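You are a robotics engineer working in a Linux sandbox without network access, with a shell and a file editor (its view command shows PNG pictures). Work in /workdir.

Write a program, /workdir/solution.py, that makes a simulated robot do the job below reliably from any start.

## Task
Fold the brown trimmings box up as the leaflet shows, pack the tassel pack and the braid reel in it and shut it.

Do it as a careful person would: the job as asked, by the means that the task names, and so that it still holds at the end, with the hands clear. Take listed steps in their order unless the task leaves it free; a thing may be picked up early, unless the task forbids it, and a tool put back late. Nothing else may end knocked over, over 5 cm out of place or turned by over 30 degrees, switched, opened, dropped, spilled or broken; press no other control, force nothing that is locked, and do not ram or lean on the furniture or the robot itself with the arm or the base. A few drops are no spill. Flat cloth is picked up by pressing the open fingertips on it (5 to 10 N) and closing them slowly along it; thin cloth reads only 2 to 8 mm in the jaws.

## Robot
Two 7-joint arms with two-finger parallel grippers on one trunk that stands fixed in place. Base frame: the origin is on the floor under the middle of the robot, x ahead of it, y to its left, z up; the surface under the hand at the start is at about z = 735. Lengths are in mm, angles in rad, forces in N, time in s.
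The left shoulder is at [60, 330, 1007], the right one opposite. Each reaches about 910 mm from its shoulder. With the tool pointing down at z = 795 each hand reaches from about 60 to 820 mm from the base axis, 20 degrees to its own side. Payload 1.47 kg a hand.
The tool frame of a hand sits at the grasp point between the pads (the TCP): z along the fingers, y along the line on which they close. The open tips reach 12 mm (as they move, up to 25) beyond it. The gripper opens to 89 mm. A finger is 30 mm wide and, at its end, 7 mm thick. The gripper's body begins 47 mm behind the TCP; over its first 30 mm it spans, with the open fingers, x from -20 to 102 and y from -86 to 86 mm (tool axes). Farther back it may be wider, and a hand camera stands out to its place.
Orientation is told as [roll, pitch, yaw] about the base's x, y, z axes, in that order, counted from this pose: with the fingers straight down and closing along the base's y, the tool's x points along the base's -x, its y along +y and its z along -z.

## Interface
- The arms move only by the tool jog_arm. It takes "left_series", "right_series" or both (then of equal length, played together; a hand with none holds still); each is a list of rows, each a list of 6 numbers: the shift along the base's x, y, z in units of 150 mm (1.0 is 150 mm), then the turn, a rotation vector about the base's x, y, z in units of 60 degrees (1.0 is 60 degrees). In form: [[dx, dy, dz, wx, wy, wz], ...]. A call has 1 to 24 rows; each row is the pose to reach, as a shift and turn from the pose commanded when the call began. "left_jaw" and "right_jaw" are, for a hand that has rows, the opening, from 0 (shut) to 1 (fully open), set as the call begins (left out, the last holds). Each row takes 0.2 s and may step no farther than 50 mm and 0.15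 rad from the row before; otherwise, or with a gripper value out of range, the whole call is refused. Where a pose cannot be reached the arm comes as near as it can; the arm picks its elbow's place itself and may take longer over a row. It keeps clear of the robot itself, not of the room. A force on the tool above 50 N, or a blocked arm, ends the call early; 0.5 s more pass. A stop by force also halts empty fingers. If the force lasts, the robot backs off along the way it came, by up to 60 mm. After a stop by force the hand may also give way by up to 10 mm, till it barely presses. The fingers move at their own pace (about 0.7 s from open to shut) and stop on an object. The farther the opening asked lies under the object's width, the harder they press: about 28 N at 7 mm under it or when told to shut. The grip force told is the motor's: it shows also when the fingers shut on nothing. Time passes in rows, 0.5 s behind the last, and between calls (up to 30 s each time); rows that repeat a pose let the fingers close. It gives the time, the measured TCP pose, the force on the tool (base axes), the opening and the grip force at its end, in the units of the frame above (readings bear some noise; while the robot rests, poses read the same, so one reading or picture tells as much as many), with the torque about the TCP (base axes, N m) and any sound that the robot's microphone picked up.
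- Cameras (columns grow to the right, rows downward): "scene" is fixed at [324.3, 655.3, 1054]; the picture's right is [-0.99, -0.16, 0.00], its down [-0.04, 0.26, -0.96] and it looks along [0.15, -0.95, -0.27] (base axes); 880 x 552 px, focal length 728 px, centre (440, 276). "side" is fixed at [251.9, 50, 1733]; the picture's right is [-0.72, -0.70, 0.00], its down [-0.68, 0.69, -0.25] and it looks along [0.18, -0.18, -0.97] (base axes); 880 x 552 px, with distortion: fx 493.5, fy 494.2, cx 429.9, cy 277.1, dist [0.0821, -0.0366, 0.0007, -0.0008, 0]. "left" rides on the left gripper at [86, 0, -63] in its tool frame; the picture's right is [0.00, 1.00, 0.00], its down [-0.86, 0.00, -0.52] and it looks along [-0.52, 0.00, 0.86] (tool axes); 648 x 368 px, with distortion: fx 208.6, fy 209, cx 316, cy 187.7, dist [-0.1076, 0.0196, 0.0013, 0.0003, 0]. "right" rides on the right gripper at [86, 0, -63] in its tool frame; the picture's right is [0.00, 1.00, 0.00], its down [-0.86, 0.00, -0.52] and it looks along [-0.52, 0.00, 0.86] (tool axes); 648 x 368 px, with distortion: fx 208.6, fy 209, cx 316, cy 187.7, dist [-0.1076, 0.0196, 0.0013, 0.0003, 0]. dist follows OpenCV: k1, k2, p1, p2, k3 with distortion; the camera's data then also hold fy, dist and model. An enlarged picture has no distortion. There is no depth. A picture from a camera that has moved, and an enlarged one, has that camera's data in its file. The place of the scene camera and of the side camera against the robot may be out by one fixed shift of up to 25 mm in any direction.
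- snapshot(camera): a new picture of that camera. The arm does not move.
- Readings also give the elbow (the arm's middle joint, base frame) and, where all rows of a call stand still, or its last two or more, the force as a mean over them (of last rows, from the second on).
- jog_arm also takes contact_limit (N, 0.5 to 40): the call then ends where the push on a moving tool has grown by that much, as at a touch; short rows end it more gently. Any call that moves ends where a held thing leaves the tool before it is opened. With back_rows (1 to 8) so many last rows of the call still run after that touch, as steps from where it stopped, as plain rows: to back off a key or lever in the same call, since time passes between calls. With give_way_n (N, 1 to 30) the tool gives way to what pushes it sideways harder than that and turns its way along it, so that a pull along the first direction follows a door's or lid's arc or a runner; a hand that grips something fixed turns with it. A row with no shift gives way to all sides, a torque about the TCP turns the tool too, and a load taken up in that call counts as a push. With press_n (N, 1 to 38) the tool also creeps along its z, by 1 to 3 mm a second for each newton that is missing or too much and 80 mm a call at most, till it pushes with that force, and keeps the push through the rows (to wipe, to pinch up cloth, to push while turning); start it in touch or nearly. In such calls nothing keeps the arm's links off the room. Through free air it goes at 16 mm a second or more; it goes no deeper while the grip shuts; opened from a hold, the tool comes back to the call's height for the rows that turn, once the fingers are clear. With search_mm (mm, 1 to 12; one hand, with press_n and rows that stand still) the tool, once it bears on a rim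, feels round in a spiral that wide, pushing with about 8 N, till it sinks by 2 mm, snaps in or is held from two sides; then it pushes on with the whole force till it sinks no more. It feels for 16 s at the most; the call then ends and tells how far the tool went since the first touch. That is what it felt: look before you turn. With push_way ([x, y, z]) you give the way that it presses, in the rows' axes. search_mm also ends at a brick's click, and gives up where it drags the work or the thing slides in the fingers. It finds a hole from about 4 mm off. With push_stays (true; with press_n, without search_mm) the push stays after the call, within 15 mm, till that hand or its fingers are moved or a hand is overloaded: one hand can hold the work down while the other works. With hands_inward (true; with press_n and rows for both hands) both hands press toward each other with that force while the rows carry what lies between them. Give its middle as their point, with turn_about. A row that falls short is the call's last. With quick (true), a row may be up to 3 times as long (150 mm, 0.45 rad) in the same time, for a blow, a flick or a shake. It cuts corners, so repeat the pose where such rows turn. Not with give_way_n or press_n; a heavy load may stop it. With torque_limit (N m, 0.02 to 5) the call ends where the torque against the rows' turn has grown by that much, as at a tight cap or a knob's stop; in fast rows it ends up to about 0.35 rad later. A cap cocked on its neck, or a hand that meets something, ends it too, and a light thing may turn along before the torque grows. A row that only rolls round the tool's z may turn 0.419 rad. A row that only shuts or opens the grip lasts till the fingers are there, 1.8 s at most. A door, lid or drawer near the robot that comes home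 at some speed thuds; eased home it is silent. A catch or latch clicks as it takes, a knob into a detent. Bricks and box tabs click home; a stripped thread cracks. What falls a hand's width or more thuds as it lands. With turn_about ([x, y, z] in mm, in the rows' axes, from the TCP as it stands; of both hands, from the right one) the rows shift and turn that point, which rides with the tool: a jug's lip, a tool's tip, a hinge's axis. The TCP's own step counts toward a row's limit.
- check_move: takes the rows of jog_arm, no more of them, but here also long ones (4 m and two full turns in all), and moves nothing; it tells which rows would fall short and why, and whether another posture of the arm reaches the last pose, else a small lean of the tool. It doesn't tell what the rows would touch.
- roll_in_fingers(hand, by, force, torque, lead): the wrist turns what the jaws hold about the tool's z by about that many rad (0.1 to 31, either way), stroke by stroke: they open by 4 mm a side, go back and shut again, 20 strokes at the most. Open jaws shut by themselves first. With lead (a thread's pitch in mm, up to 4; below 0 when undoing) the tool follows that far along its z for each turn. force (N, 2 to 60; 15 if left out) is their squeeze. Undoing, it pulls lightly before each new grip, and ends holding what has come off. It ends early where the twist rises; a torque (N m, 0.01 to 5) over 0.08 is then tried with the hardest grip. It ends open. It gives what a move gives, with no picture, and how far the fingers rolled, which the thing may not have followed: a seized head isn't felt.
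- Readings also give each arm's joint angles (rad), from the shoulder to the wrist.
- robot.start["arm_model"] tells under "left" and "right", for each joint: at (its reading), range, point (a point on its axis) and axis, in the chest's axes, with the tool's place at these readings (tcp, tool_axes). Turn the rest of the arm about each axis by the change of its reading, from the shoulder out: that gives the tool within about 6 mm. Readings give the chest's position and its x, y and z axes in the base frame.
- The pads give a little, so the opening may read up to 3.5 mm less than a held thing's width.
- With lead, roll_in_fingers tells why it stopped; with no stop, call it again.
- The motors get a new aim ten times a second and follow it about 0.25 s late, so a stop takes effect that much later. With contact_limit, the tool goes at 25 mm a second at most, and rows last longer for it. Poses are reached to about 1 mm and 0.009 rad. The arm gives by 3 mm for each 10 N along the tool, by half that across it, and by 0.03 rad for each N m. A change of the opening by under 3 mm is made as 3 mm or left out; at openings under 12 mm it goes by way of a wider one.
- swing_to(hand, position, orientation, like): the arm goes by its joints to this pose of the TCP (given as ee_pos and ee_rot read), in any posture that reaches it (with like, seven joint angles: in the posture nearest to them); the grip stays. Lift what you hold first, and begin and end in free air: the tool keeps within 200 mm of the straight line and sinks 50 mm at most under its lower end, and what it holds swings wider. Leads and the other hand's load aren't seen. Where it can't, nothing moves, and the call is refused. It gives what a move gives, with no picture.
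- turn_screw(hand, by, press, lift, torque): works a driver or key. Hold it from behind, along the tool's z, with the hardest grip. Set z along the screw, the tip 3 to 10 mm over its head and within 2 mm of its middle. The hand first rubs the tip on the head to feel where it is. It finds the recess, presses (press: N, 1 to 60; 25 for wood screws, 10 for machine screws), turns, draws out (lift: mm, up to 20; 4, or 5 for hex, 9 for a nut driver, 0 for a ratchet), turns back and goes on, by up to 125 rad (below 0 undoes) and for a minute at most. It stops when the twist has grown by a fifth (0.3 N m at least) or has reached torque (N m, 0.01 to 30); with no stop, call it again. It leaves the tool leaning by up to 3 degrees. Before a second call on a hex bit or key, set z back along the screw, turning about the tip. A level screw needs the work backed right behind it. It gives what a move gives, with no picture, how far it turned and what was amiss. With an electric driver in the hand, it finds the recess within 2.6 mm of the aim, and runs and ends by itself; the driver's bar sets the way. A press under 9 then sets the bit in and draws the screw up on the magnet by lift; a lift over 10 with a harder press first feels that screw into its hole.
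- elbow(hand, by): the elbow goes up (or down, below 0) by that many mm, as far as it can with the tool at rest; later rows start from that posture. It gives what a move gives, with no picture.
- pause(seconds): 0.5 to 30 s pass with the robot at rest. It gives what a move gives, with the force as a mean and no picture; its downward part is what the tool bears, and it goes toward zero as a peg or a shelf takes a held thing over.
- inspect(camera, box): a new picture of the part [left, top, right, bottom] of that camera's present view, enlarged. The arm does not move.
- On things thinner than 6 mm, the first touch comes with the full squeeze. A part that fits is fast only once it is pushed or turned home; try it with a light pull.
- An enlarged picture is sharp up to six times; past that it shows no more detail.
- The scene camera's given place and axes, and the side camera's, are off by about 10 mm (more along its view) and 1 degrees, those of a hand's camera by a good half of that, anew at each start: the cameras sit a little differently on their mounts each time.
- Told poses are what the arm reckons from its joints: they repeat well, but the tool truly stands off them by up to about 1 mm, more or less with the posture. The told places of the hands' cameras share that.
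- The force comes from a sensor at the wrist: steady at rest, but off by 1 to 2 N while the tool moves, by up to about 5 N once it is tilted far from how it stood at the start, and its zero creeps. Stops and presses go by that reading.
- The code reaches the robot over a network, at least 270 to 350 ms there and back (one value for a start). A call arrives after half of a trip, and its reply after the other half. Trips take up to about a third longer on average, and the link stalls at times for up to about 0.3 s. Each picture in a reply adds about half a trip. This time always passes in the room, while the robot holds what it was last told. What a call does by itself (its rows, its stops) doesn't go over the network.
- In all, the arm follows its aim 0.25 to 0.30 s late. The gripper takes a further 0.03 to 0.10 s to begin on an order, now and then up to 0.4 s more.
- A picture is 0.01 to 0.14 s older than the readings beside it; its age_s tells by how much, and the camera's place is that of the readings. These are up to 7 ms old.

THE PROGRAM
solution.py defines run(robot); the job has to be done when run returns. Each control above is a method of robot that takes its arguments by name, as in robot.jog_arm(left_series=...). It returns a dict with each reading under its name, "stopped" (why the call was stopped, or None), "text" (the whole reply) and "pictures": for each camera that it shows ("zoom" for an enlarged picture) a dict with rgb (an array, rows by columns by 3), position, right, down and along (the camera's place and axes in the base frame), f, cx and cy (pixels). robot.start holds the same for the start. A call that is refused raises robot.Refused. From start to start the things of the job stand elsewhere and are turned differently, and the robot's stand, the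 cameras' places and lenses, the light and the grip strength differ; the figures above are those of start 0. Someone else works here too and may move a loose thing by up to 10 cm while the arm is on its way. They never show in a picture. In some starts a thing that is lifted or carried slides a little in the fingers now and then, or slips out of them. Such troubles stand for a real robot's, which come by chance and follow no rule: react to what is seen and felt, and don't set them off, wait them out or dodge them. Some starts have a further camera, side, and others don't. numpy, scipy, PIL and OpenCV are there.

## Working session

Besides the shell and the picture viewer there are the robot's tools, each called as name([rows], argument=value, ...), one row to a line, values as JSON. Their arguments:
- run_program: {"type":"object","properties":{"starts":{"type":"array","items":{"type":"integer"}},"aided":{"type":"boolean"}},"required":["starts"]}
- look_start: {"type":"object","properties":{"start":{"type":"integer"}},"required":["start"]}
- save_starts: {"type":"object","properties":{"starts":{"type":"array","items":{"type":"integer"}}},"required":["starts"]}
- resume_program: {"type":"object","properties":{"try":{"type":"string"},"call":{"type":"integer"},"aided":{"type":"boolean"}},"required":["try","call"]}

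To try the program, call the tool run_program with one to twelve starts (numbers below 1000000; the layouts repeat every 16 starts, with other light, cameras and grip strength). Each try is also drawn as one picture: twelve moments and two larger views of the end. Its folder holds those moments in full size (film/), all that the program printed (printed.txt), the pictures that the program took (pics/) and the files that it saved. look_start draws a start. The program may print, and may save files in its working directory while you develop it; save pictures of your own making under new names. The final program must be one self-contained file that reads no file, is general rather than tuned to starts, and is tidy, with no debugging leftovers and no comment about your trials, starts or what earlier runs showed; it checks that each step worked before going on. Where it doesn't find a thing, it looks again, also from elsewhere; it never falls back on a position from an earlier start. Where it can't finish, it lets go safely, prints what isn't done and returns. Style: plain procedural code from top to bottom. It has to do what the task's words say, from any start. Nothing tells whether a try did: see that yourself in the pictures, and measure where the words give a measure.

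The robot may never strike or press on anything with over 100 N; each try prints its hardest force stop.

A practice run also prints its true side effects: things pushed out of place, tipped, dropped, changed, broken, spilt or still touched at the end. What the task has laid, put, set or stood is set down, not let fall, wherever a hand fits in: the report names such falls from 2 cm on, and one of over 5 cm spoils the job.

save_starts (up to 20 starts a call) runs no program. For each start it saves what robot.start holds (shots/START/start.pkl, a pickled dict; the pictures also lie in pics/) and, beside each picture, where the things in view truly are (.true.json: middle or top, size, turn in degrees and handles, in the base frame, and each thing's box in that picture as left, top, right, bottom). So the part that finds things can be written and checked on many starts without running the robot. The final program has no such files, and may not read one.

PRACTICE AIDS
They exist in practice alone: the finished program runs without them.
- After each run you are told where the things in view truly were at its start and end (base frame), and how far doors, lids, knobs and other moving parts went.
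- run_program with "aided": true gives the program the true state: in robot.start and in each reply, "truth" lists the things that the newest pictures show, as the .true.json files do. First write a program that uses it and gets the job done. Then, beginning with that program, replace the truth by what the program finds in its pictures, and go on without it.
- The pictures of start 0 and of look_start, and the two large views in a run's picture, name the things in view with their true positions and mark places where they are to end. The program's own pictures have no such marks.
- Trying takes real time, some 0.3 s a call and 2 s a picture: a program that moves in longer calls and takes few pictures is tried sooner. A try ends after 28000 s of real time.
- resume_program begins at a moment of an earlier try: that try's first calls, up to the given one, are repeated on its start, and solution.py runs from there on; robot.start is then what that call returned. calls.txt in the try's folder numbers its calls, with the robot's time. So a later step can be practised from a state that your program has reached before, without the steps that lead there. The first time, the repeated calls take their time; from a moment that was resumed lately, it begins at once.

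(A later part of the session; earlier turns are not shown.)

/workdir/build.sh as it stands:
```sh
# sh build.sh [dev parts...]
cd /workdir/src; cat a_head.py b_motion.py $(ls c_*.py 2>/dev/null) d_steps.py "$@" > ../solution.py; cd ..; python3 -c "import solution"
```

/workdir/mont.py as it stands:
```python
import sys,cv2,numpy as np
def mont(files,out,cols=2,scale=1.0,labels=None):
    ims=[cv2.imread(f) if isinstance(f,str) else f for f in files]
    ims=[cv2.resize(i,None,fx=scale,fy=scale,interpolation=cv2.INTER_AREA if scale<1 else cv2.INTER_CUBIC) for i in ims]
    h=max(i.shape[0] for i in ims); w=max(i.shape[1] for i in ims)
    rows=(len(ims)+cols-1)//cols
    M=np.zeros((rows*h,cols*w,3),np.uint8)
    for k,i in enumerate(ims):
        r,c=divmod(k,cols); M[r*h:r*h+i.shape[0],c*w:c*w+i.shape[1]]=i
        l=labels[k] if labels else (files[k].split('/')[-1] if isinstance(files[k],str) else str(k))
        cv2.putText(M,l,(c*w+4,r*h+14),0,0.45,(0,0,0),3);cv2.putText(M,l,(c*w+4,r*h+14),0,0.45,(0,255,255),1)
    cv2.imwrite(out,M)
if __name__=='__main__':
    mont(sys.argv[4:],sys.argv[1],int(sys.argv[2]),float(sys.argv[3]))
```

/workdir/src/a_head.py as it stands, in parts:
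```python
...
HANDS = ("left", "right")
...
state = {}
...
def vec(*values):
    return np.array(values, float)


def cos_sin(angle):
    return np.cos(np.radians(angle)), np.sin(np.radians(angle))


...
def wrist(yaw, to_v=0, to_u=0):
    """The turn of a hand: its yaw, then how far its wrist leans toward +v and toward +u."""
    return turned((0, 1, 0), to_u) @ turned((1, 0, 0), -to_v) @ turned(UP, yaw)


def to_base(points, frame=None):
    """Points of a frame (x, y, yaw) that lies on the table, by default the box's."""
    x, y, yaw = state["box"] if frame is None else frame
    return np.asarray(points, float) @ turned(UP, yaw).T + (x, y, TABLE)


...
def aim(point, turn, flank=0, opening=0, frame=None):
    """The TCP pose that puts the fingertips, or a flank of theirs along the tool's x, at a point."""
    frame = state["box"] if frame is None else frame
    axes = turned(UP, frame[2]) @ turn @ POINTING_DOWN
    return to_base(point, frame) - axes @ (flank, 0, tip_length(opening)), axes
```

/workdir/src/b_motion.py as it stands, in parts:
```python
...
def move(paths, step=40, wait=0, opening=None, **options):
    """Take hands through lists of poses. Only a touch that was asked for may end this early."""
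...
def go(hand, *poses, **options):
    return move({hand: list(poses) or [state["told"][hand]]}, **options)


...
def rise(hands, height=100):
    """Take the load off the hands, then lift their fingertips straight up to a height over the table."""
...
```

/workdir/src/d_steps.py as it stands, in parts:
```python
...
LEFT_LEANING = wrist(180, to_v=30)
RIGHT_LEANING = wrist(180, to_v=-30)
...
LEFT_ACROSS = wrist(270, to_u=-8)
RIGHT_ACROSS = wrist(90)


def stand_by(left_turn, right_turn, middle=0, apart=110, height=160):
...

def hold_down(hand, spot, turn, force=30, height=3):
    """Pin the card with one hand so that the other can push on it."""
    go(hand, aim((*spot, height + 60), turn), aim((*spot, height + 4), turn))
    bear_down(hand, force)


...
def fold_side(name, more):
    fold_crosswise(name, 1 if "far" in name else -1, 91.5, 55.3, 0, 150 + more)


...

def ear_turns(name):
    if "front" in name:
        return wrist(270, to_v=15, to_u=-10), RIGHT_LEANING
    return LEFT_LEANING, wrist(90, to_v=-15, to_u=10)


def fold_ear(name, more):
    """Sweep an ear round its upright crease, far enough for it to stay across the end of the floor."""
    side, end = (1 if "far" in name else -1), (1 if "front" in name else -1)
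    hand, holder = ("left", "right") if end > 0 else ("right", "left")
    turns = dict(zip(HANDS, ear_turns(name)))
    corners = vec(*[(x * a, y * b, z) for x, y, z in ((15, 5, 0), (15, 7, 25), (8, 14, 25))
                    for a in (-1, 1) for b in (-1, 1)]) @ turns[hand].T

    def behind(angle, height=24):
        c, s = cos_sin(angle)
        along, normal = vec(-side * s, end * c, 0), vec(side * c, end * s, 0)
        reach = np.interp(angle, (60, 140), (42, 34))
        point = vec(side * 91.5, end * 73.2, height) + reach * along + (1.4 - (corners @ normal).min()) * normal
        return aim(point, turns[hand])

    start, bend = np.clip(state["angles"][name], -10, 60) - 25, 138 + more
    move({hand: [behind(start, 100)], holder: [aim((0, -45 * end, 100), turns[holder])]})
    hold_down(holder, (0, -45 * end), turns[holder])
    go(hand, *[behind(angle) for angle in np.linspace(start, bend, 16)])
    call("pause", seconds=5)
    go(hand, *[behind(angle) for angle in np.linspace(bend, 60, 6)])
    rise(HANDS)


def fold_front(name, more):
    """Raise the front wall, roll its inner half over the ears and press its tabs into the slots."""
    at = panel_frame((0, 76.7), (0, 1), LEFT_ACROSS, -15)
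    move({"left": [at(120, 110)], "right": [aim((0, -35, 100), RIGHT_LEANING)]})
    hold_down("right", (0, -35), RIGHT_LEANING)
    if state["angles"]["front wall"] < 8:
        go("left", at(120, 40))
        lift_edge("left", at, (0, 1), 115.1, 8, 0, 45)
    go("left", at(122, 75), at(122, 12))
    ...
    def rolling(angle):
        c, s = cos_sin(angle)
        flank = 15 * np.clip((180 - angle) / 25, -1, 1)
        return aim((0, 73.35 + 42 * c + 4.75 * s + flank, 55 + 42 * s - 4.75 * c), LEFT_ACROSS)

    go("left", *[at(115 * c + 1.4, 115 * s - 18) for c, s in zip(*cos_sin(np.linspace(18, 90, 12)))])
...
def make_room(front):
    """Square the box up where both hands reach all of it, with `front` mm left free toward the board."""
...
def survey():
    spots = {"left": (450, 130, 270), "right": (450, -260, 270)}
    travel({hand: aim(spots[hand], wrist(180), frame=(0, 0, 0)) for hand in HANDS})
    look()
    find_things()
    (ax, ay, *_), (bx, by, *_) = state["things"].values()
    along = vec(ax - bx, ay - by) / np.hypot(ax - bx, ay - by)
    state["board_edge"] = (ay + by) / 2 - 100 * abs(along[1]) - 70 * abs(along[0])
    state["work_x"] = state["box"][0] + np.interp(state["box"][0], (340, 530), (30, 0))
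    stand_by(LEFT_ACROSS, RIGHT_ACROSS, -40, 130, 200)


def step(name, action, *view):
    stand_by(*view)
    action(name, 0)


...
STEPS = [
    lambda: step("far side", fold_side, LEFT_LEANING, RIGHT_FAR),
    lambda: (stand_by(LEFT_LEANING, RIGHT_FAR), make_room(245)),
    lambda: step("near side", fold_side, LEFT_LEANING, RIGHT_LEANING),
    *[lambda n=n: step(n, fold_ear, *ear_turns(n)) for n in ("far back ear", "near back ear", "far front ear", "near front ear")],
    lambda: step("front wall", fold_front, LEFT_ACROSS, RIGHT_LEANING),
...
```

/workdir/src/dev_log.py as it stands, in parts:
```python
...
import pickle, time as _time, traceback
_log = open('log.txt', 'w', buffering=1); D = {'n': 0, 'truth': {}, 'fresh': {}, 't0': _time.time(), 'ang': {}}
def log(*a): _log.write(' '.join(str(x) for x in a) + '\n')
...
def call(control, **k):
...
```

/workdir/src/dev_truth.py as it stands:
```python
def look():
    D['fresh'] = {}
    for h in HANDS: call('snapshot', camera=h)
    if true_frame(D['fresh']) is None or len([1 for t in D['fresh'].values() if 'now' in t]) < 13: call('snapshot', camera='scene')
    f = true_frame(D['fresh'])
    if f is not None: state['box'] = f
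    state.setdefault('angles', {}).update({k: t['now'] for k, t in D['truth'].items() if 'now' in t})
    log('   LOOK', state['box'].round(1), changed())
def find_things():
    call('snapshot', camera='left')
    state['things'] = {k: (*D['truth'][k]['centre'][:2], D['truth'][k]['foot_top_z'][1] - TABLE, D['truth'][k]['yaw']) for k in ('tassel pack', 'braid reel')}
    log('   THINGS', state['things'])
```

run_program(starts=[0,5,14], aided=true)

```text
start 0: the program ran to its end; ended at 180 s after 88 calls; force stops 1, the hardest at 50 N; side effects: tr box is still touched; tr box right back ear is still touched; picture: runs/026_start0/film.png
truly, at the start (base frame, mm): brown trimmings box middle [484.0, -312.0, 736.0], turned -174.0 degrees; tassel pack middle [445.0, 173.0, 752.0], turned 65.0 degrees; brown trimmings box inside top [484.0, -313.0, 738.0], turned -174.0 degrees; braid reel middle [526.0, 124.0, 752.0], turned 49.0 degrees; trimmings board middle [483.0, 150.0, 739.0], turned 59.0 degrees; brown trimmings box right side middle [365.0, -324.0, 736.0], turned to -0.0 degrees (shut 90.0, open 0.0); brown trimmings box inner wall middle [467.0, -147.0, 736.0], turned to 0.0 degrees (shut 90.0, open 0.0); brown trimmings box right back ear middle [376.0, -426.0, 736.0], turned to 0.0 degrees (shut 90.0, open 0.0); brown trimmings box back wall middle [494.0, -415.0, 736.0], turned to -0.0 degrees (shut 90.0, open 0.0); brown trimmings box right front ear middle [355.0, -222.0, 736.0], turned to -0.0 degrees (shut 90.0, open 0.0); brown trimmings box wall top middle [470.0, -177.0, 736.0], turned to -0.0 degrees (shut 90.0, open 0.0); brown trimmings box front wall middle [473.0, -208.0, 736.0], turned to -0.0 degrees (shut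 90.0, open 0.0); brown trimmings box left front ear middle [592.0, -198.0, 736.0], turned to -0.0 degrees (shut 90.0, open 0.0); brown trimmings box right lid wing middle [397.0, -528.0, 736.0], turned to 0.0 degrees (shut 90.0, open 0.0); brown trimmings box left side middle [602.0, -300.0, 736.0], turned to -0.0 degrees (shut 90.0, open 0.0); brown trimmings box lid middle [504.0, -514.0, 736.0], turned to 0.0 degrees (shut 90.0, open 0.0)
truly, at the end (base frame, mm): brown trimmings box middle [505.0, -177.0, 737.0], turned -173.0 degrees; tassel pack middle [445.0, 173.0, 752.0], turned 65.0 degrees; brown trimmings box inside top [505.0, -179.0, 739.0], turned -173.0 degrees; braid reel middle [526.0, 124.0, 752.0], turned 49.0 degrees; brown trimmings box right back ear middle [435.0, -289.0, 764.0], turned to 6.4 degrees (shut 90.0, open 0.0); brown trimmings box front wall middle [491.0, -74.0, 737.0], turned to 0.9 degrees (shut 90.0, open 0.0); brown trimmings box wall top middle [487.0, -43.0, 737.0], turned to 0.0 degrees (shut 90.0, open 0.0); brown trimmings box right side middle [418.0, -188.0, 764.0], turned to 99.1 degrees (shut 90.0, open 0.0); brown trimmings box right front ear middle [394.0, -90.0, 765.0], turned to -22.4 degrees (shut 90.0, open 0.0); brown trimmings box back wall middle [518.0, -281.0, 737.0], turned to -1.5 degrees (shut 90.0, open 0.0); brown trimmings box left side middle [594.0, -165.0, 765.0], turned to 91.7 degrees (shut 90.0, open 0.0); brown trimmings box right lid wing middle [424.0, -396.0, 737.0], turned to 0.6 degrees (shut 90.0, open 0.0); brown trimmings box inner wall middle [483.0, -13.0, 737.0], turned to 0.0 degrees (shut 90.0, open 0.0); brown trimmings box left front ear middle [597.0, -66.0, 764.0], turned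 to -31.0 degrees (shut 90.0, open 0.0); brown trimmings box lid middle [531.0, -379.0, 736.0], turned to 1.1 degrees (shut 90.0, open 0.0); brown trimmings box left back ear middle [599.0, -267.0, 765.0], turned to 17.8 degrees (shut 90.0, open 0.0)
truly, parts that move: brown trimmings box right side turns from 90 (shut) to 0 (open) degrees: -0 at the start, -0 to 151 on the way, 99.1 at the end; brown trimmings box inner wall turns from 90 (shut) to 0 (open) degrees: 0 at the start, 0 to 0 on the way, 0 at the end; brown trimmings box right back ear turns from 90 (shut) to 0 (open) degrees: 0 at the start, -45.1 to 6.5 on the way, 6.4 at the end; brown trimmings box back wall turns from 90 (shut) to 0 (open) degrees: -0 at the start, -17.5 to 0.1 on the way, -1.5 at the end; brown trimmings box right front ear turns from 90 (shut) to 0 (open) degrees: -0 at the start, -45.1 to 0.1 on the way, -22.4 at the end; brown trimmings box wall top turns from 90 (shut) to 0 (open) degrees: -0 at the start, -0 to -0 on the way, 0 at the end; brown trimmings box front wall turns from 90 (shut) to 0 (open) degrees: -0 at the start, -0 to 4.9 on the way, 0.9 at the end; brown trimmings box left front ear turns from 90 (shut) to 0 (open) degrees: -0 at the start, -60 to -0 on the way, -31 at the end

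start 5: the program ran to its end; ended at 45 s after 28 calls; force stops 1, the hardest at 50 N; side effects: tr box is still touched; picture: runs/026_start5/film.png
truly, at the start (base frame, mm): brown trimmings box middle [334.0, -139.0, 736.0], turned -165.0 degrees; tassel pack middle [401.0, 252.0, 752.0], turned -19.0 degrees; brown trimmings box inside top [334.0, -140.0, 738.0], turned -165.0 degrees; braid reel middle [360.0, 166.0, 752.0], turned -35.0 degrees; brown trimmings box left lid wing middle [492.0, -310.0, 736.0], turned to 0.0 degrees (shut 90.0, open 0.0); box folding leaflet middle [725.0, -187.0, 868.0], turned -85.0 degrees; trimmings board middle [382.0, 212.0, 739.0], turned -25.0 degrees; brown trimmings box left back ear middle [475.0, -207.0, 736.0], turned to 0.0 degrees (shut 90.0, open 0.0); brown trimmings box lid middle [387.0, -335.0, 736.0], turned to 0.0 degrees (shut 90.0, open 0.0); brown trimmings box lid flap middle [411.0, -426.0, 736.0], turned to 0.0 degrees (shut 90.0, open 0.0); brown trimmings box back wall middle [361.0, -239.0, 736.0], turned to -0.0 degrees (shut 90.0, open 0.0); brown trimmings box left side middle [449.0, -108.0, 736.0], turned to -0.0 degrees (shut 90.0, open 0.0); brown trimmings box right lid wing middle [283.0, -366.0, 736.0], turned to 0.0 degrees (shut 90.0, open 0.0); brown trimmings box left front ear middle [422.0, -9.0, 736.0], turned to -0.0 degrees (shut 90.0, open 0.0); brown trimmings box right back ear middle [246.0, -269.0, 736.0], turned to 0.0 degrees (shut 90.0, open 0.0); brown trimmings box inner wall middle [291.0, 21.0, 736.0], turned to -0.0 degrees (shut 90.0, open 0.0)
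truly, at the end (base frame, mm): brown trimmings box middle [331.0, -140.0, 736.0], turned -166.0 degrees; tassel pack middle [401.0, 252.0, 752.0], turned -19.0 degrees; brown trimmings box inside top [331.0, -142.0, 738.0], turned -166.0 degrees; braid reel middle [360.0, 166.0, 752.0], turned -35.0 degrees; brown trimmings box left side middle [446.0, -111.0, 737.0], turned to 1.3 degrees (shut 90.0, open 0.0); brown trimmings box front wall middle [305.0, -39.0, 736.0], turned to 0.0 degrees (shut 90.0, open 0.0); brown trimmings box left back ear middle [471.0, -210.0, 737.0], turned to 0.2 degrees (shut 90.0, open 0.0); brown trimmings box wall top middle [297.0, -9.0, 737.0], turned to -0.0 degrees (shut 90.0, open 0.0); brown trimmings box right side middle [215.0, -169.0, 737.0], turned to 0.1 degrees (shut 90.0, open 0.0); brown trimmings box back wall middle [356.0, -241.0, 736.0], turned to 0.0 degrees (shut 90.0, open 0.0); brown trimmings box left front ear middle [420.0, -11.0, 737.0], turned to 0.1 degrees (shut 90.0, open 0.0); brown trimmings box right front ear middle [190.0, -70.0, 737.0], turned to 0.1 degrees (shut 90.0, open 0.0); brown trimmings box inner wall middle [290.0, 20.0, 737.0], turned to -0.0 degrees (shut 90.0, open 0.0); brown trimmings box right back ear middle [241.0, -269.0, 737.0], turned to 0.1 degrees (shut 90.0, open 0.0); brown trimmings box left lid wing middle [486.0, -313.0, 737.0], turned to 0.1 degrees (shut 90.0, open 0.0); brown trimmings box lid middle [381.0, -337.0, 736.0], turned to -0.0 degrees (shut 90.0, open 0.0)
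truly, parts that move: brown trimmings box left lid wing turns from 90 (shut) to 0 (open) degrees: 0 at the start, 0 to 0.1 on the way, 0.1 at the end; brown trimmings box left back ear turns from 90 (shut) to 0 (open) degrees: 0 at the start, 0 to 0.2 on the way, 0.2 at the end; brown trimmings box lid turns from 90 (shut) to 0 (open) degrees: 0 at the start, 0 to 0 on the way, -0 at the end; brown trimmings box lid flap turns from 90 (shut) to 0 (open) degrees: 0 at the start, 0 to 0 on the way, 0 at the end; brown trimmings box back wall turns from 90 (shut) to 0 (open) degrees: -0 at the start, -0 to -0 on the way, 0 at the end; brown trimmings box left side turns from 90 (shut) to 0 (open) degrees: -0 at the start, -0 to 1.3 on the way, 1.3 at the end; brown trimmings box right lid wing turns from 90 (shut) to 0 (open) degrees: 0 at the start, 0 to 0 on the way, 0 at the end; brown trimmings box left front ear turns from 90 (shut) to 0 (open) degrees: -0 at the start, -0 to 0.1 on the way, 0.1 at the end

start 14: the program ran to its end; ended at 274 s after 130 calls; force stops 0; side effects: tr box is still touched; picture: runs/026_start14/film.png
truly, at the start (base frame, mm): brown trimmings box middle [532.0, -237.0, 736.0], turned -179.0 degrees; tassel pack middle [514.0, 132.0, 752.0], turned -14.0 degrees; brown trimmings box inside top [532.0, -239.0, 738.0], turned -179.0 degrees; braid reel middle [482.0, 43.0, 752.0], turned -30.0 degrees; brown trimmings box right back ear middle [415.0, -341.0, 736.0], turned to 0.0 degrees (shut 90.0, open 0.0); brown trimmings box right side middle [413.0, -239.0, 736.0], turned to -0.0 degrees (shut 90.0, open 0.0); brown trimmings box back wall middle [534.0, -341.0, 736.0], turned to -0.0 degrees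 (shut 90.0, open 0.0); trimmings board middle [499.0, 90.0, 739.0], turned -20.0 degrees; brown trimmings box right lid wing middle [427.0, -445.0, 736.0], turned to 0.0 degrees (shut 90.0, open 0.0); brown trimmings box lid middle [535.0, -440.0, 736.0], turned to 0.0 degrees (shut 90.0, open 0.0); brown trimmings box right front ear middle [412.0, -136.0, 736.0], turned to -0.0 degrees (shut 90.0, open 0.0); brown trimmings box front wall middle [531.0, -133.0, 736.0], turned to -0.0 degrees (shut 90.0, open 0.0); brown trimmings box left back ear middle [653.0, -338.0, 736.0], turned to 0.0 degrees (shut 90.0, open 0.0); brown trimmings box left side middle [651.0, -235.0, 736.0], turned to -0.0 degrees (shut 90.0, open 0.0); brown trimmings box wall top middle [530.0, -102.0, 736.0], turned to -0.0 degrees (shut 90.0, open 0.0); brown trimmings box left lid wing middle [643.0, -442.0, 736.0], turned to 0.0 degrees (shut 90.0, open 0.0)
truly, at the end (base frame, mm): brown trimmings box middle [556.0, -281.0, 736.0], turned 176.0 degrees; tassel pack middle [514.0, 132.0, 752.0], turned -14.0 degrees; brown trimmings box inside top [556.0, -282.0, 738.0], turned 176.0 degrees; braid reel middle [482.0, 43.0, 752.0], turned -30.0 degrees; brown trimmings box back wall middle [549.0, -385.0, 736.0], turned to 0.1 degrees (shut 90.0, open 0.0); brown trimmings box left front ear middle [628.0, -207.0, 768.0], turned to 81.0 degrees (shut 90.0, open 0.0); brown trimmings box left back ear middle [641.0, -388.0, 764.0], turned to 8.9 degrees (shut 90.0, open 0.0); brown trimmings box left side middle [652.0, -287.0, 764.0], turned to 80.5 degrees (shut 90.0, open 0.0); brown trimmings box right side middle [456.0, -274.0, 763.0], turned to 71.9 degrees (shut 90.0, open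 0.0); brown trimmings box front wall middle [562.0, -176.0, 737.0], turned to 0.9 degrees (shut 90.0, open 0.0); brown trimmings box right back ear middle [451.0, -377.0, 763.0], turned to 2.8 degrees (shut 90.0, open 0.0); brown trimmings box right front ear middle [466.0, -172.0, 764.0], turned to 8.1 degrees (shut 90.0, open 0.0); brown trimmings box wall top middle [564.0, -146.0, 737.0], turned to -1.0 degrees (shut 90.0, open 0.0); brown trimmings box inner wall middle [566.0, -115.0, 737.0], turned to -0.7 degrees (shut 90.0, open 0.0); brown trimmings box lid middle [543.0, -483.0, 736.0], turned to -0.1 degrees (shut 90.0, open 0.0); brown trimmings box right lid wing middle [435.0, -480.0, 737.0], turned to 0.5 degrees (shut 90.0, open 0.0)
truly, parts that move: brown trimmings box right back ear turns from 90 (shut) to 0 (open) degrees: 0 at the start, -44.4 to 5.4 on the way, 2.8 at the end; brown trimmings box right side turns from 90 (shut) to 0 (open) degrees: -0 at the start, -0 to 150.9 on the way, 71.9 at the end; brown trimmings box back wall turns from 90 (shut) to 0 (open) degrees: -0 at the start, -16.7 to 1 on the way, 0.1 at the end; brown trimmings box right lid wing turns from 90 (shut) to 0 (open) degrees: 0 at the start, 0 to 0.5 on the way, 0.5 at the end; brown trimmings box lid turns from 90 (shut) to 0 (open) degrees: 0 at the start, -0.1 to 12.3 on the way, -0.1 at the end; brown trimmings box right front ear turns from 90 (shut) to 0 (open) degrees: -0 at the start, -44.5 to 29.2 on the way, 8.1 at the end; brown trimmings box front wall turns from 90 (shut) to 0 (open) degrees: -0 at the start, -3.5 to 4.8 on the way, 0.9 at the end; brown trimmings box left back ear turns from 90 (shut) to 0 (open) degrees: 0 at the start, -63.3 to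 37.5 on the way, 8.9 at the end
```

```bash
cd /workdir; for d in $(ls -d runs/* | tail -3); do echo == $d; grep -E "LOOK|EXC|REFUSED|real sec|Error" $d/log.txt | cut -c1-200; done
```

```text
== runs/026_start0
   LOOK [ 483.8 -311.6    5.8] 
   LOOK [ 483.7 -311.7    5.6] 
   LOOK [ 483.8 -311.7    5.7] 
   LOOK [ 481.7 -311.     5.6]  far back ear=-31.1 far front ear=-31.1 far side=91.7
   LOOK [ 4.901e+02 -2.083e+02  1.000e-01]  far side=89.5
   LOOK [ 490.8 -208.2   -0. ]  near back ear=-22.4 near front ear=-22.5 near side=89.6
   LOOK [ 473.4 -195.6   -3.4]  back wall=-2.5 far back ear=17.9 far side=92.1 lid=1.5
EXC olution.py", line 551, in <lambda>
    raise RuntimeError(f"a move was stopped: {reply['stopped']}")
RuntimeError: a move was stopped: stopped in row 16 (right hand): the force on the tool passed its limit at 50 N (the readings are from after the stop); the commanded pose is now the measured one
real seconds 388
== runs/026_start14
   LOOK [ 532.2 -237.     0.7] 
   LOOK [ 532.  -237.     0.7] 
   LOOK [ 532.1 -237.     0.7] 
   LOOK [ 5.304e+02 -2.362e+02  5.000e-01]  far back ear=-33.8 far front ear=-34.1 far side=92.7
   LOOK [ 5.321e+02 -2.755e+02 -1.000e-01]  far side=89.9
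   LOOK [ 5.322e+02 -2.756e+02 -2.000e-01]  near back ear=-21.8 near front ear=-21.8 near side=89.3
   LOOK [ 517.  -266.4   -3.9]  back wall=-2.7 far back ear=9.2 far side=93.1 lid=1.6
   LOOK [ 536.4 -254.     5.6]  near back ear=3.0
   LOOK [ 532.6 -255.     7. ]  back wall=-0.7 far front ear=81.1 far side=80.4 lid=0.5 wall top=1.3
   LOOK [ 555.8 -280.6   -3.6]  near front ear=8.2
EXC Traceback (most recent call last):
    raise RuntimeError("a pose was out of reach")
RuntimeError: a pose was out of reach
real seconds 604
== runs/026_start5
   LOOK [ 333.9 -139.    15.2] 
   LOOK [ 334.  -139.    15.1] 
   LOOK [ 333.9 -139.    15.2] 
EXC * crease, places[hand]), (sign, 0), length, bend)
    raise RuntimeError(f"a move was stopped: {reply['stopped']}")
RuntimeError: a move was stopped: stopped in row 2 (left hand): the force on the tool passed its limit at 50 N (the readings are from after the stop); the commanded pose is now the measured one
real seconds 93
```

```bash
cd /workdir; sed -n '/^\[19\]/,/EXC/p' runs/026_start5/log.txt | cut -c1-200; echo; sed -n '/^\[19\]/,/EXC/p' runs/026_start0/log.txt | cut -c1-150 | grep -v travel
```

```text
(no output)
```

```bash
cd /workdir; sed -n '/fold_cross/,/EXC/p' runs/026_start5/log.txt | cut -c1-200; echo; sed -n '/fold_cross/,/EXC/p' runs/026_start0/log.txt | cut -c1-150 | grep -v travel
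```

```text
[20] 33s fold_side/fold_crosswise: L[-10.5,10.8,99.8] F[0,0,0] R[166.4,-11.8,99.9] F[0,0,0] 
[21] 34s fold_crosswise/hold_down: L[-10.0,11.0,7.4] F[0,0,0] 
[22] 36s hold_down/bear_down: L[-10.2,11.9,3.2] F[1,4,30] 
[23] 38s fold_crosswise/fold_panel: L[-10.2,11.9,3.2] F[1,2,30] R[167.7,-11.1,40.1] F[0,0,0] 
[24] 40s fold_panel/lift_edge: L[-10.2,11.8,3.2] F[0,3,30] R[166.8,-10.8,3.6] F[0,0,0] 
[25] 41s lift_edge/press: L[-10.2,11.8,3.2] F[1,2,30] R[166.7,-11.0,1.4] F[-1,0,4] 
[26] 44s lift_edge/press: L[-10.2,11.9,3.2] F[1,2,30] R[160.6,-12.0,1.5] F[12,2,4] 
[27] 45s fold_panel/lift_edge: L[-9.9,11.4,4.9] F[0,1,4] R[160.8,-13.2,1.6] F[0,1,0] stopped in row 2 (left hand): the force on the tool passed its limit at 50 N (the readings are from after the stop)
EXC * crease, places[hand]), (sign, 0), length, bend)

[20] 37s fold_side/fold_crosswise: L[-10.1,11.1,99.7] F[0,0,0] R[166.4,-10.5,99.5] F[0,0,0] 
[21] 38s fold_crosswise/hold_down: L[-9.9,11.5,6.3] F[0,1,0] 
[22] 40s hold_down/bear_down: L[-10.4,11.7,3.4] F[-1,4,25] 
[23] 42s fold_crosswise/fold_panel: L[-10.4,11.6,3.4] F[-1,4,30] R[166.7,-11.0,40.6] F[0,0,0] 
[24] 44s fold_panel/lift_edge: L[-10.4,11.6,3.4] F[-1,4,30] R[167.5,-11.2,5.7] F[0,0,0] 
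[25] 45s lift_edge/press: L[-10.3,11.6,3.4] F[-1,4,30] R[168.3,-11.3,2.7] F[-1,0,4] 
[26] 48s lift_edge/press: L[-10.4,11.7,3.4] F[-1,4,30] R[161.8,-12.1,3.1] F[11,0,3] 
[27] 51s fold_panel/lift_edge: L[-10.7,11.2,3.3] F[-2,4,30] R[136.9,-12.6,48.1] F[9,-1,6] 
[28] 53s fold_crosswise/fold_panel: L[-10.7,11.1,3.3] F[-2,4,30] R[165.1,-10.8,8.8] F[0,0,0] 
[29] 57s fold_crosswise/fold_panel: L[-10.7,11.1,3.2] F[-2,4,30] R[74.6,-11.3,32.3] F[6,1,7] 
[30] 58s fold_panel/insist: L[-10.6,11.1,3.2] F[-2,3,30] R[72.2,-11.3,29.3] F[7,1,12] 
[31] 59s fold_panel/insist: L[-10.6,11.1,3.2] F[-2,4,30] R[70.5,-11.3,26.8] F[5,1,14] 
[32] 68s fold_crosswise/fold_panel pause: L[-10.6,11.0,3.3] F[-2,4,29] R[67.5,-11.4,22.0] F[3,0,7] 
[33] 70s fold_crosswise/fold_panel: L[-10.6,11.0,3.3] F[-2,4,30] R[128.4,-10.6,38.1] F[0,0,0] 
[34] 72s fold_panel/rise: L[-12.3,14.8,92.0] F[0,0,0] R[128.2,-10.8,99.9] F[1,0,0] 
   LOOK [ 481.7 -311.     5.6]  far back ear=-31.1 far front ear=-31.1 far side=91.7
[41] 83s make_room/shift_box: R[91.4,-0.0,81.8] F[0,0,0] w50.5 
[42] 84s make_room/shift_box: R[91.5,0.1,24.3] F[0,0,0] w50.5 
[43] 86s make_room/shift_box: R[91.5,-0.2,21.6] F[0,-1,0] w2.6 
[44] 89s make_room/shift_box: R[110.9,92.7,21.8] F[0,-1,0] w2.6 
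[45] 90s make_room/shift_box: R[91.7,0.3,22.4] F[0,0,0] w39.9 
[46] 92s shift_box/rise: R[91.4,0.8,130.2] F[0,0,0] w39.9 
   LOOK [ 4.901e+02 -2.083e+02  1.000e-01]  far side=89.5
[52] 102s fold_side/fold_crosswise: L[-166.9,11.8,99.3] F[0,0,0] R[10.0,-11.5,101.1] F[0,0,0] 
[53] 104s fold_crosswise/hold_down: R[9.9,-11.3,7.9] F[0,0,0] 
[54] 106s hold_down/bear_down: R[8.8,-11.1,3.7] F[0,-2,30] 
[55] 107s fold_crosswise/fold_panel: L[-167.1,11.4,40.0] F[0,0,0] R[8.8,-11.2,3.7] F[0,-2,30] 
[56] 109s fold_panel/lift_edge: L[-166.7,11.6,3.9] F[0,0,0] R[8.8,-11.2,3.7] F[0,-2,30] 
[57] 110s lift_edge/press: L[-166.9,11.0,2.1] F[0,1,3] R[8.8,-11.2,3.7] F[0,-2,30] 
[58] 113s lift_edge/press: L[-161.1,9.0,2.2] F[-9,3,11] R[8.8,-11.1,3.8] F[1,-2,29] 
[59] 116s fold_panel/lift_edge: L[-139.9,9.4,45.6] F[-12,5,10] R[8.3,-11.0,3.8] F[1,-2,28] 
[60] 118s fold_crosswise/fold_panel: L[-165.7,11.3,10.7] F[0,0,0] R[8.3,-11.0,3.7] F[1,-2,29] 
[61] 122s fold_crosswise/fold_panel: L[-75.6,10.0,29.7] F[-9,4,7] R[8.4,-11.0,3.8] F[1,-2,28] 
[62] 123s fold_panel/insist: L[-73.7,9.9,27.1] F[-12,4,10] R[8.4,-11.0,3.8] F[1,-2,28] 
[63] 124s fold_panel/insist: L[-72.1,9.8,25.3] F[-13,4,10] R[8.5,-11.0,3.8] F[2,-2,28] 
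[64] 125s fold_panel/insist: L[-71.7,9.8,24.9] F[-12,1,6] R[8.5,-11.0,3.8] F[2,-2,28] 
[65] 134s fold_crosswise/fold_panel pause: L[-68.5,10.5,24.9] F[-9,-1,5] R[8.9,-11.0,3.9] F[2,-1,28] 
[66] 136s fold_crosswise/fold_panel: L[-127.9,11.2,38.1] F[0,0,0] R[8.9,-11.0,3.9] F[2,-2,28] 
[67] 138s fold_panel/rise: L[-126.6,11.0,99.5] F[0,0,0] R[8.1,-12.1,97.1] F[0,0,0] 
   LOOK [ 490.8 -208.2   -0. ]  near back ear=-22.4 near front ear=-22.5 near side=89.6
[73] 147s step/fold_ear: L[-0.8,45.2,99.8] F[0,0,0] R[130.2,-97.3,101.0] F[0,0,0] 
[74] 149s fold_ear/hold_down: L[-0.7,45.6,6.9] F[0,1,0] 
[75] 151s hold_down/bear_down: L[-0.7,45.4,3.6] F[0,1,27] 
[76] 155s step/fold_ear: L[-2.0,54.4,5.5] F[-12,22,41] R[69.8,-92.5,36.2] F[13,-39,9] 
[77] 161s step/fold_ear pause: L[-2.2,55.6,5.5] F[-12,24,40] R[70.9,-89.3,36.6] F[14,-35,10] 
[78] 163s step/fold_ear: L[-4.8,48.7,3.1] F[-8,11,33] R[63.4,-108.6,26.4] F[3,-1,1] 
[79] 166s fold_ear/rise: L[-6.0,51.4,96.0] F[0,0,0] R[63.0,-108.5,99.6] F[0,0,0] 
   LOOK [ 473.4 -195.6   -3.4]  back wall=-2.5 far back ear=17.9 far side=92.1 lid=1.5
[84] 171s step/fold_ear: L[-0.0,44.2,100.1] F[0,1,0] R[-134.8,-93.6,100.2] F[0,0,0] 
[85] 173s fold_ear/hold_down: L[0.5,44.4,6.5] F[0,1,0] 
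[86] 175s hold_down/bear_down: L[-0.2,45.0,3.5] F[-2,3,30] 
[87] 179s step/fold_ear: R[-50.0,-94.2,30.0] F[0,0,0] stopped in row 16 (right hand): the force on the tool passed its limit at 50 N (the readings are
EXC olution.py", line 551, in <lambda>
```

```bash
cd /workdir; sed -n '/near side=89.3/,/EXC/p' runs/026_start14/log.txt | cut -c1-170 | grep -v -E "travel|hold_down|rise|pause"; grep -A12 -E "^\[.*ear -1 1" runs/015_start4/log.txt | cut -c1-200 | head -8;  grep -E "over|ear " runs/015_start4/log.txt | cut -c1-140; python3 mont.py v/a.png 3 0.6 runs/026_start*/z*.jpg
```

```text
   LOOK [ 5.322e+02 -2.756e+02 -2.000e-01]  near back ear=-21.8 near front ear=-21.8 near side=89.3
[73] 146s step/fold_ear: L[-0.3,44.1,100.4] F[0,-1,0] R[130.2,-97.0,100.8] F[0,0,0] 
[76] 154s step/fold_ear: L[-3.0,48.3,5.4] F[-9,13,37] R[69.3,-90.9,40.5] F[13,-34,13] 
[78] 162s step/fold_ear: L[-4.6,46.8,3.7] F[-9,11,34] R[66.5,-109.4,29.0] F[6,-1,1] 
   LOOK [ 517.  -266.4   -3.9]  back wall=-2.7 far back ear=9.2 far side=93.1 lid=1.6
[84] 170s step/fold_ear: L[-0.2,45.1,100.1] F[0,0,0] R[-134.9,-93.5,99.9] F[0,0,0] 
[87] 178s step/fold_ear: L[8.1,54.3,3.7] F[5,10,29] R[-58.1,-57.2,24.7] F[-1,-1,2] 
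[89] 186s step/fold_ear: L[8.1,53.7,3.5] F[5,10,29] R[-63.2,-108.3,24.6] F[-1,0,0] 
   LOOK [ 536.4 -254.     5.6]  near back ear=3.0
[97] 201s step/fold_ear: L[135.2,93.8,100.6] F[0,0,0] R[-0.1,-45.4,100.0] F[0,0,0] 
[100] 209s step/fold_ear: L[56.7,57.7,24.7] F[-1,1,0] R[-3.2,-46.5,3.4] F[-5,-3,32] 
[102] 218s step/fold_ear: L[63.2,109.2,22.8] F[0,0,0] R[-3.0,-46.3,3.4] F[-5,-3,31] 
   LOOK [ 532.6 -255.     7. ]  back wall=-0.7 far front ear=81.1 far side=80.4 lid=0.5 wall top=1.3
[108] 226s step/fold_ear: L[-130.0,97.8,100.0] F[0,0,0] R[-1.0,-45.3,99.2] F[0,0,0] 
[111] 234s step/fold_ear: L[-57.9,71.3,18.0] F[-9,21,3] R[2.0,-55.5,4.2] F[5,-13,26] 
[113] 243s step/fold_ear: L[-63.5,108.2,24.2] F[0,0,0] R[2.2,-50.9,3.4] F[6,-8,26] 
   LOOK [ 555.8 -280.6   -3.6]  near front ear=8.2
[119] 250s step/fold_front: L[-1.1,210.4,110.8] F[-1,-1,0] R[0.5,-35.2,100.3] F[0,0,1] 
[122] 256s step/fold_front: L[-0.3,211.7,39.7] F[-1,0,0] R[-1.1,-35.5,3.4] F[0,-1,30] 
[123] 258s fold_front/lift_edge: L[-0.2,211.3,4.6] F[-1,0,0] R[-1.1,-35.5,3.4] F[0,-1,29] 
[124] 260s lift_edge/press: L[-0.1,211.1,0.6] F[-1,0,2] R[-1.1,-35.5,3.4] F[0,-1,29] 
[125] 262s lift_edge/press: L[1.9,206.5,0.5] F[-2,6,7] R[-1.2,-35.5,3.4] F[0,-1,29] 
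[126] 266s fold_front/lift_edge: L[-0.7,170.2,76.9] F[-1,0,0] R[-1.2,-35.1,3.4] F[0,-1,29] 
[127] 268s step/fold_front: L[-0.2,213.7,10.9] F[-1,0,0] R[-1.2,-35.1,3.4] F[0,-1,29] 
[128] 271s step/fold_front: L[-0.4,92.5,96.5] F[-1,0,0] R[-1.2,-35.1,3.4] F[0,-1,30] 
[129] 274s step/fold_front: L[-1.6,53.5,76.1] F[-1,0,0] R[-1.2,-35.1,3.4] F[0,-1,29] left hand out of reach, approached as far as the arm can: row 7 (row 7: the arm is st
EXC Traceback (most recent call last):
[48] 102s ear -1 1: L [-50.9,43.1,19.5] F[0.3,0.7,-0.4]  (R [1,-54,4] F[-5,-4,20]) 
      left side=82.8 right back ear=-0.6 right front ear=143.7 right side=79.6 base=[422.0, -114.0, 736.0] -173.0 tilt 0
[51] 112s : L [-64.5,103.5,89.5] F[0.3,-0.1,-0.6]  (R [1,-54,4] F[-4,-4,20]) 
[52] 115s : L [123.8,99.2,19.8] F[0.3,0.2,-0.5]  (R [1,-54,4] F[-4,-3,20]) 
   sync left [ 0.8 -1.2 -0.2]
[53] 119s ear 1 1: L [50.2,44,19.9] F[-0.1,0.5,-0.4]  (R [1,-54,4] F[-4,-3,20]) 
      left front ear=141.7 left side=81.0 right back ear=-0.6 right front ear=84.6 right side=78.3 base=[422.0, -113.0, 736.0] -173.0 tilt 0
[56] 129s : L [65.7,105,89.6] F[0.2,0.1,-0.6]  (R [2,-54,3] F[-3,-3,19]) 
[18] 37s over: R [74.3,-20.1,32.2] F[3.6,-1,8.5]  (L [-11,-14,3] F[-3,8,29]) 
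[36] 74s over: L [-72.3,19.4,31.6] F[-3.1,2.5,7.2]  (R [13,11,4] F[-3,-3,28]) 
[48] 102s ear -1 1: L [-50.9,43.1,19.5] F[0.3,0.7,-0.4]  (R [1,-54,4] F[-5,-4,20]) 
[53] 119s ear 1 1: L [50.2,44,19.9] F[-0.1,0.5,-0.4]  (R [1,-54,4] F[-4,-3,20]) 
[64] 146s ear 1 -1: R [53.2,-39.5,19.1] F[-1,-1.4,0.4]  (L [-0,54,4] F[-1,7,19]) 
[69] 163s ear -1 -1: R [-51.8,-39.9,20.2] F[-0.3,-1.4,0.5]  (L [-0,53,4] F[-0,5,20]) 
```

View /workdir/v/a.png

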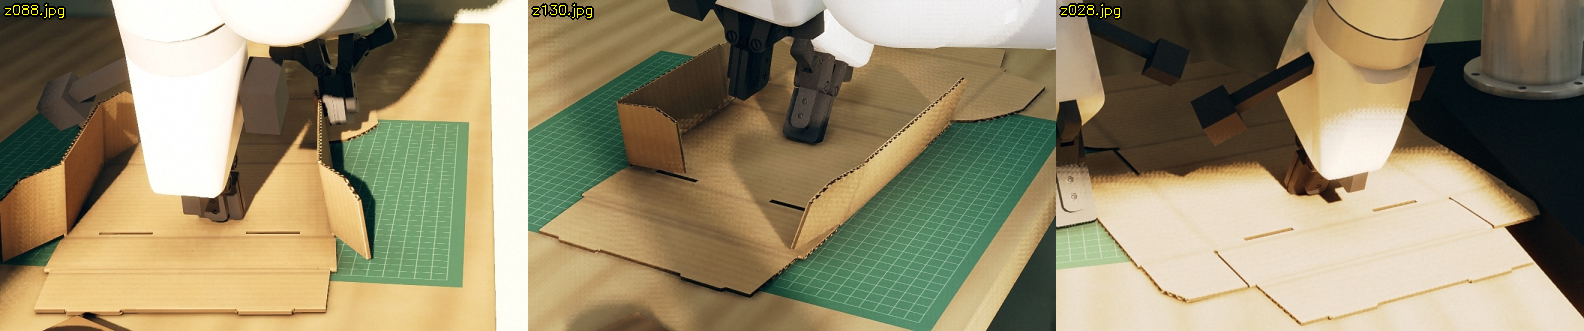

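```bash
cd /workdir
python3 - <<'EOF'
import re
p='/workdir/src/d_steps.py';s=open(p).read()
a=s.index('def ear_turns');b=s.index('def fold_front')
s=s[:a]+'''def fold_ear(name, more):
    """Sweep an ear round its upright crease. It is pushed low down, or its corner would dig into the card below."""
    side, end = (1 if "far" in name else -1), (1 if "front" in name else -1)
    hand, holder, holding = ("left", "right", RIGHT_LEANING) if end > 0 else ("right", "left", LEFT_LEANING)

    def behind(angle, height=8):
        c, s = cos_sin(angle)
        along, normal = vec(-side * s, end * c, 0), vec(side * c, end * s, 0)
        reach = np.interp(angle, (30, 90), (50, 42))
        point = vec(side * 91.5, end * 73.2, height) + reach * along + (1.4 + 15 * abs(c) + 5 * abs(s)) * normal
        if end > 0:
            return aim(point, wrist(180, to_v=20))
        cramped = max(NEAREST - np.linalg.norm((to_base(point) - state["arms"][hand]["point"][0])[:2]), 0)
        return aim(point, wrist(180, to_v=np.interp(angle, (30, 80), (0, -15)), to_u=0.21 * cramped))

    start, bend = min(state["angles"][name], 60) - 15, 130 + more
    move({hand: [behind(start, 100)], holder: [aim((0, -45 * end, 100), holding)]})
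    hold_down(holder, (0, -45 * end), holding)
    go(hand, behind(start), step=25)
    go(hand, *[behind(angle) for angle in np.linspace(start, 60, 12)])
    go(hand, *[behind(angle) for angle in np.linspace(60, bend, 9)])
    call("pause", seconds=5)
    go(hand, *[behind(angle) for angle in np.linspace(bend, 55, 6)])
    rise(HANDS)


'''+s[b:]
s=s.replace("150 + more)","143 + more)").replace("force=30, height=3","force=26, height=3")
s=s.replace("RIGHT_ACROSS = wrist(90)\n","RIGHT_ACROSS = wrist(90)\nNEAREST = 260                       # how close a wrist can come to its shoulder\n")
s=s.replace('''55 + 42 * s - 4.75 * c), LEFT_ACROSS)''','''55 + 42 * s - 4.75 * c),
                   wrist(270, to_v=np.interp(angle, (90, 155, 205, 245), (0, 10, 10, 0)), to_u=-8))''')
s=s.replace('step(n, fold_ear, *ear_turns(n))','step(n, fold_ear, LEFT_LEANING, RIGHT_LEANING)').replace('make_room(245)','make_room(242)').replace("(340, 530), (30, 0))","(340, 530), (55, -15))")
open(p,'w').write(s)
EOF
cat > src/dev_x.py <<'EOF'
def probe():
    for h,sg in(('right',-1),('left',1)):
      for y in (270,330) if h=='left' else (270,):
        p,R=state['told'][h];xs=list(range(340,150,-10))
        poses=[aim((x,sg*y,8),wrist(180),frame=(0,0,0)) for x in xs]
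        r=call('check_move',**{h+'_series':[list((q-p)/150)+list(Rotation.from_matrix(Q@R.T).as_rotvec()*3/np.pi) for q,Q in poses]});log('PROBE',h,y,r['text'][:400])
STEPS.insert(0,probe)
EOF
sh build.sh dev_log.py dev_truth.py dev_x.py
cat > sum.sh <<'EOF'
# summary of the newest batch
cd /workdir; n=${1:-$(ls runs | tail -1 | cut -d_ -f1)}
for d in runs/${n}_*; do echo == $d; grep -E "PROBE|LOOK.*=|REFUSED|real sec|Error|heard|stopped|out of reach|SAY" $d/log.txt | sed 's/  */ /g; s/ wall=/=/g;s/far /f./g;s/near /n./g;s/back ear/be/g;s/front ear/fe/g' | cut -c1-${2:-220}; done
EOF
sed -i "s/^_log = open/np.set_printoptions(suppress=True); _log = open/" src/dev_log.py; sh build.sh dev_log.py dev_truth.py dev_x.py
```

```text
(no output)
```

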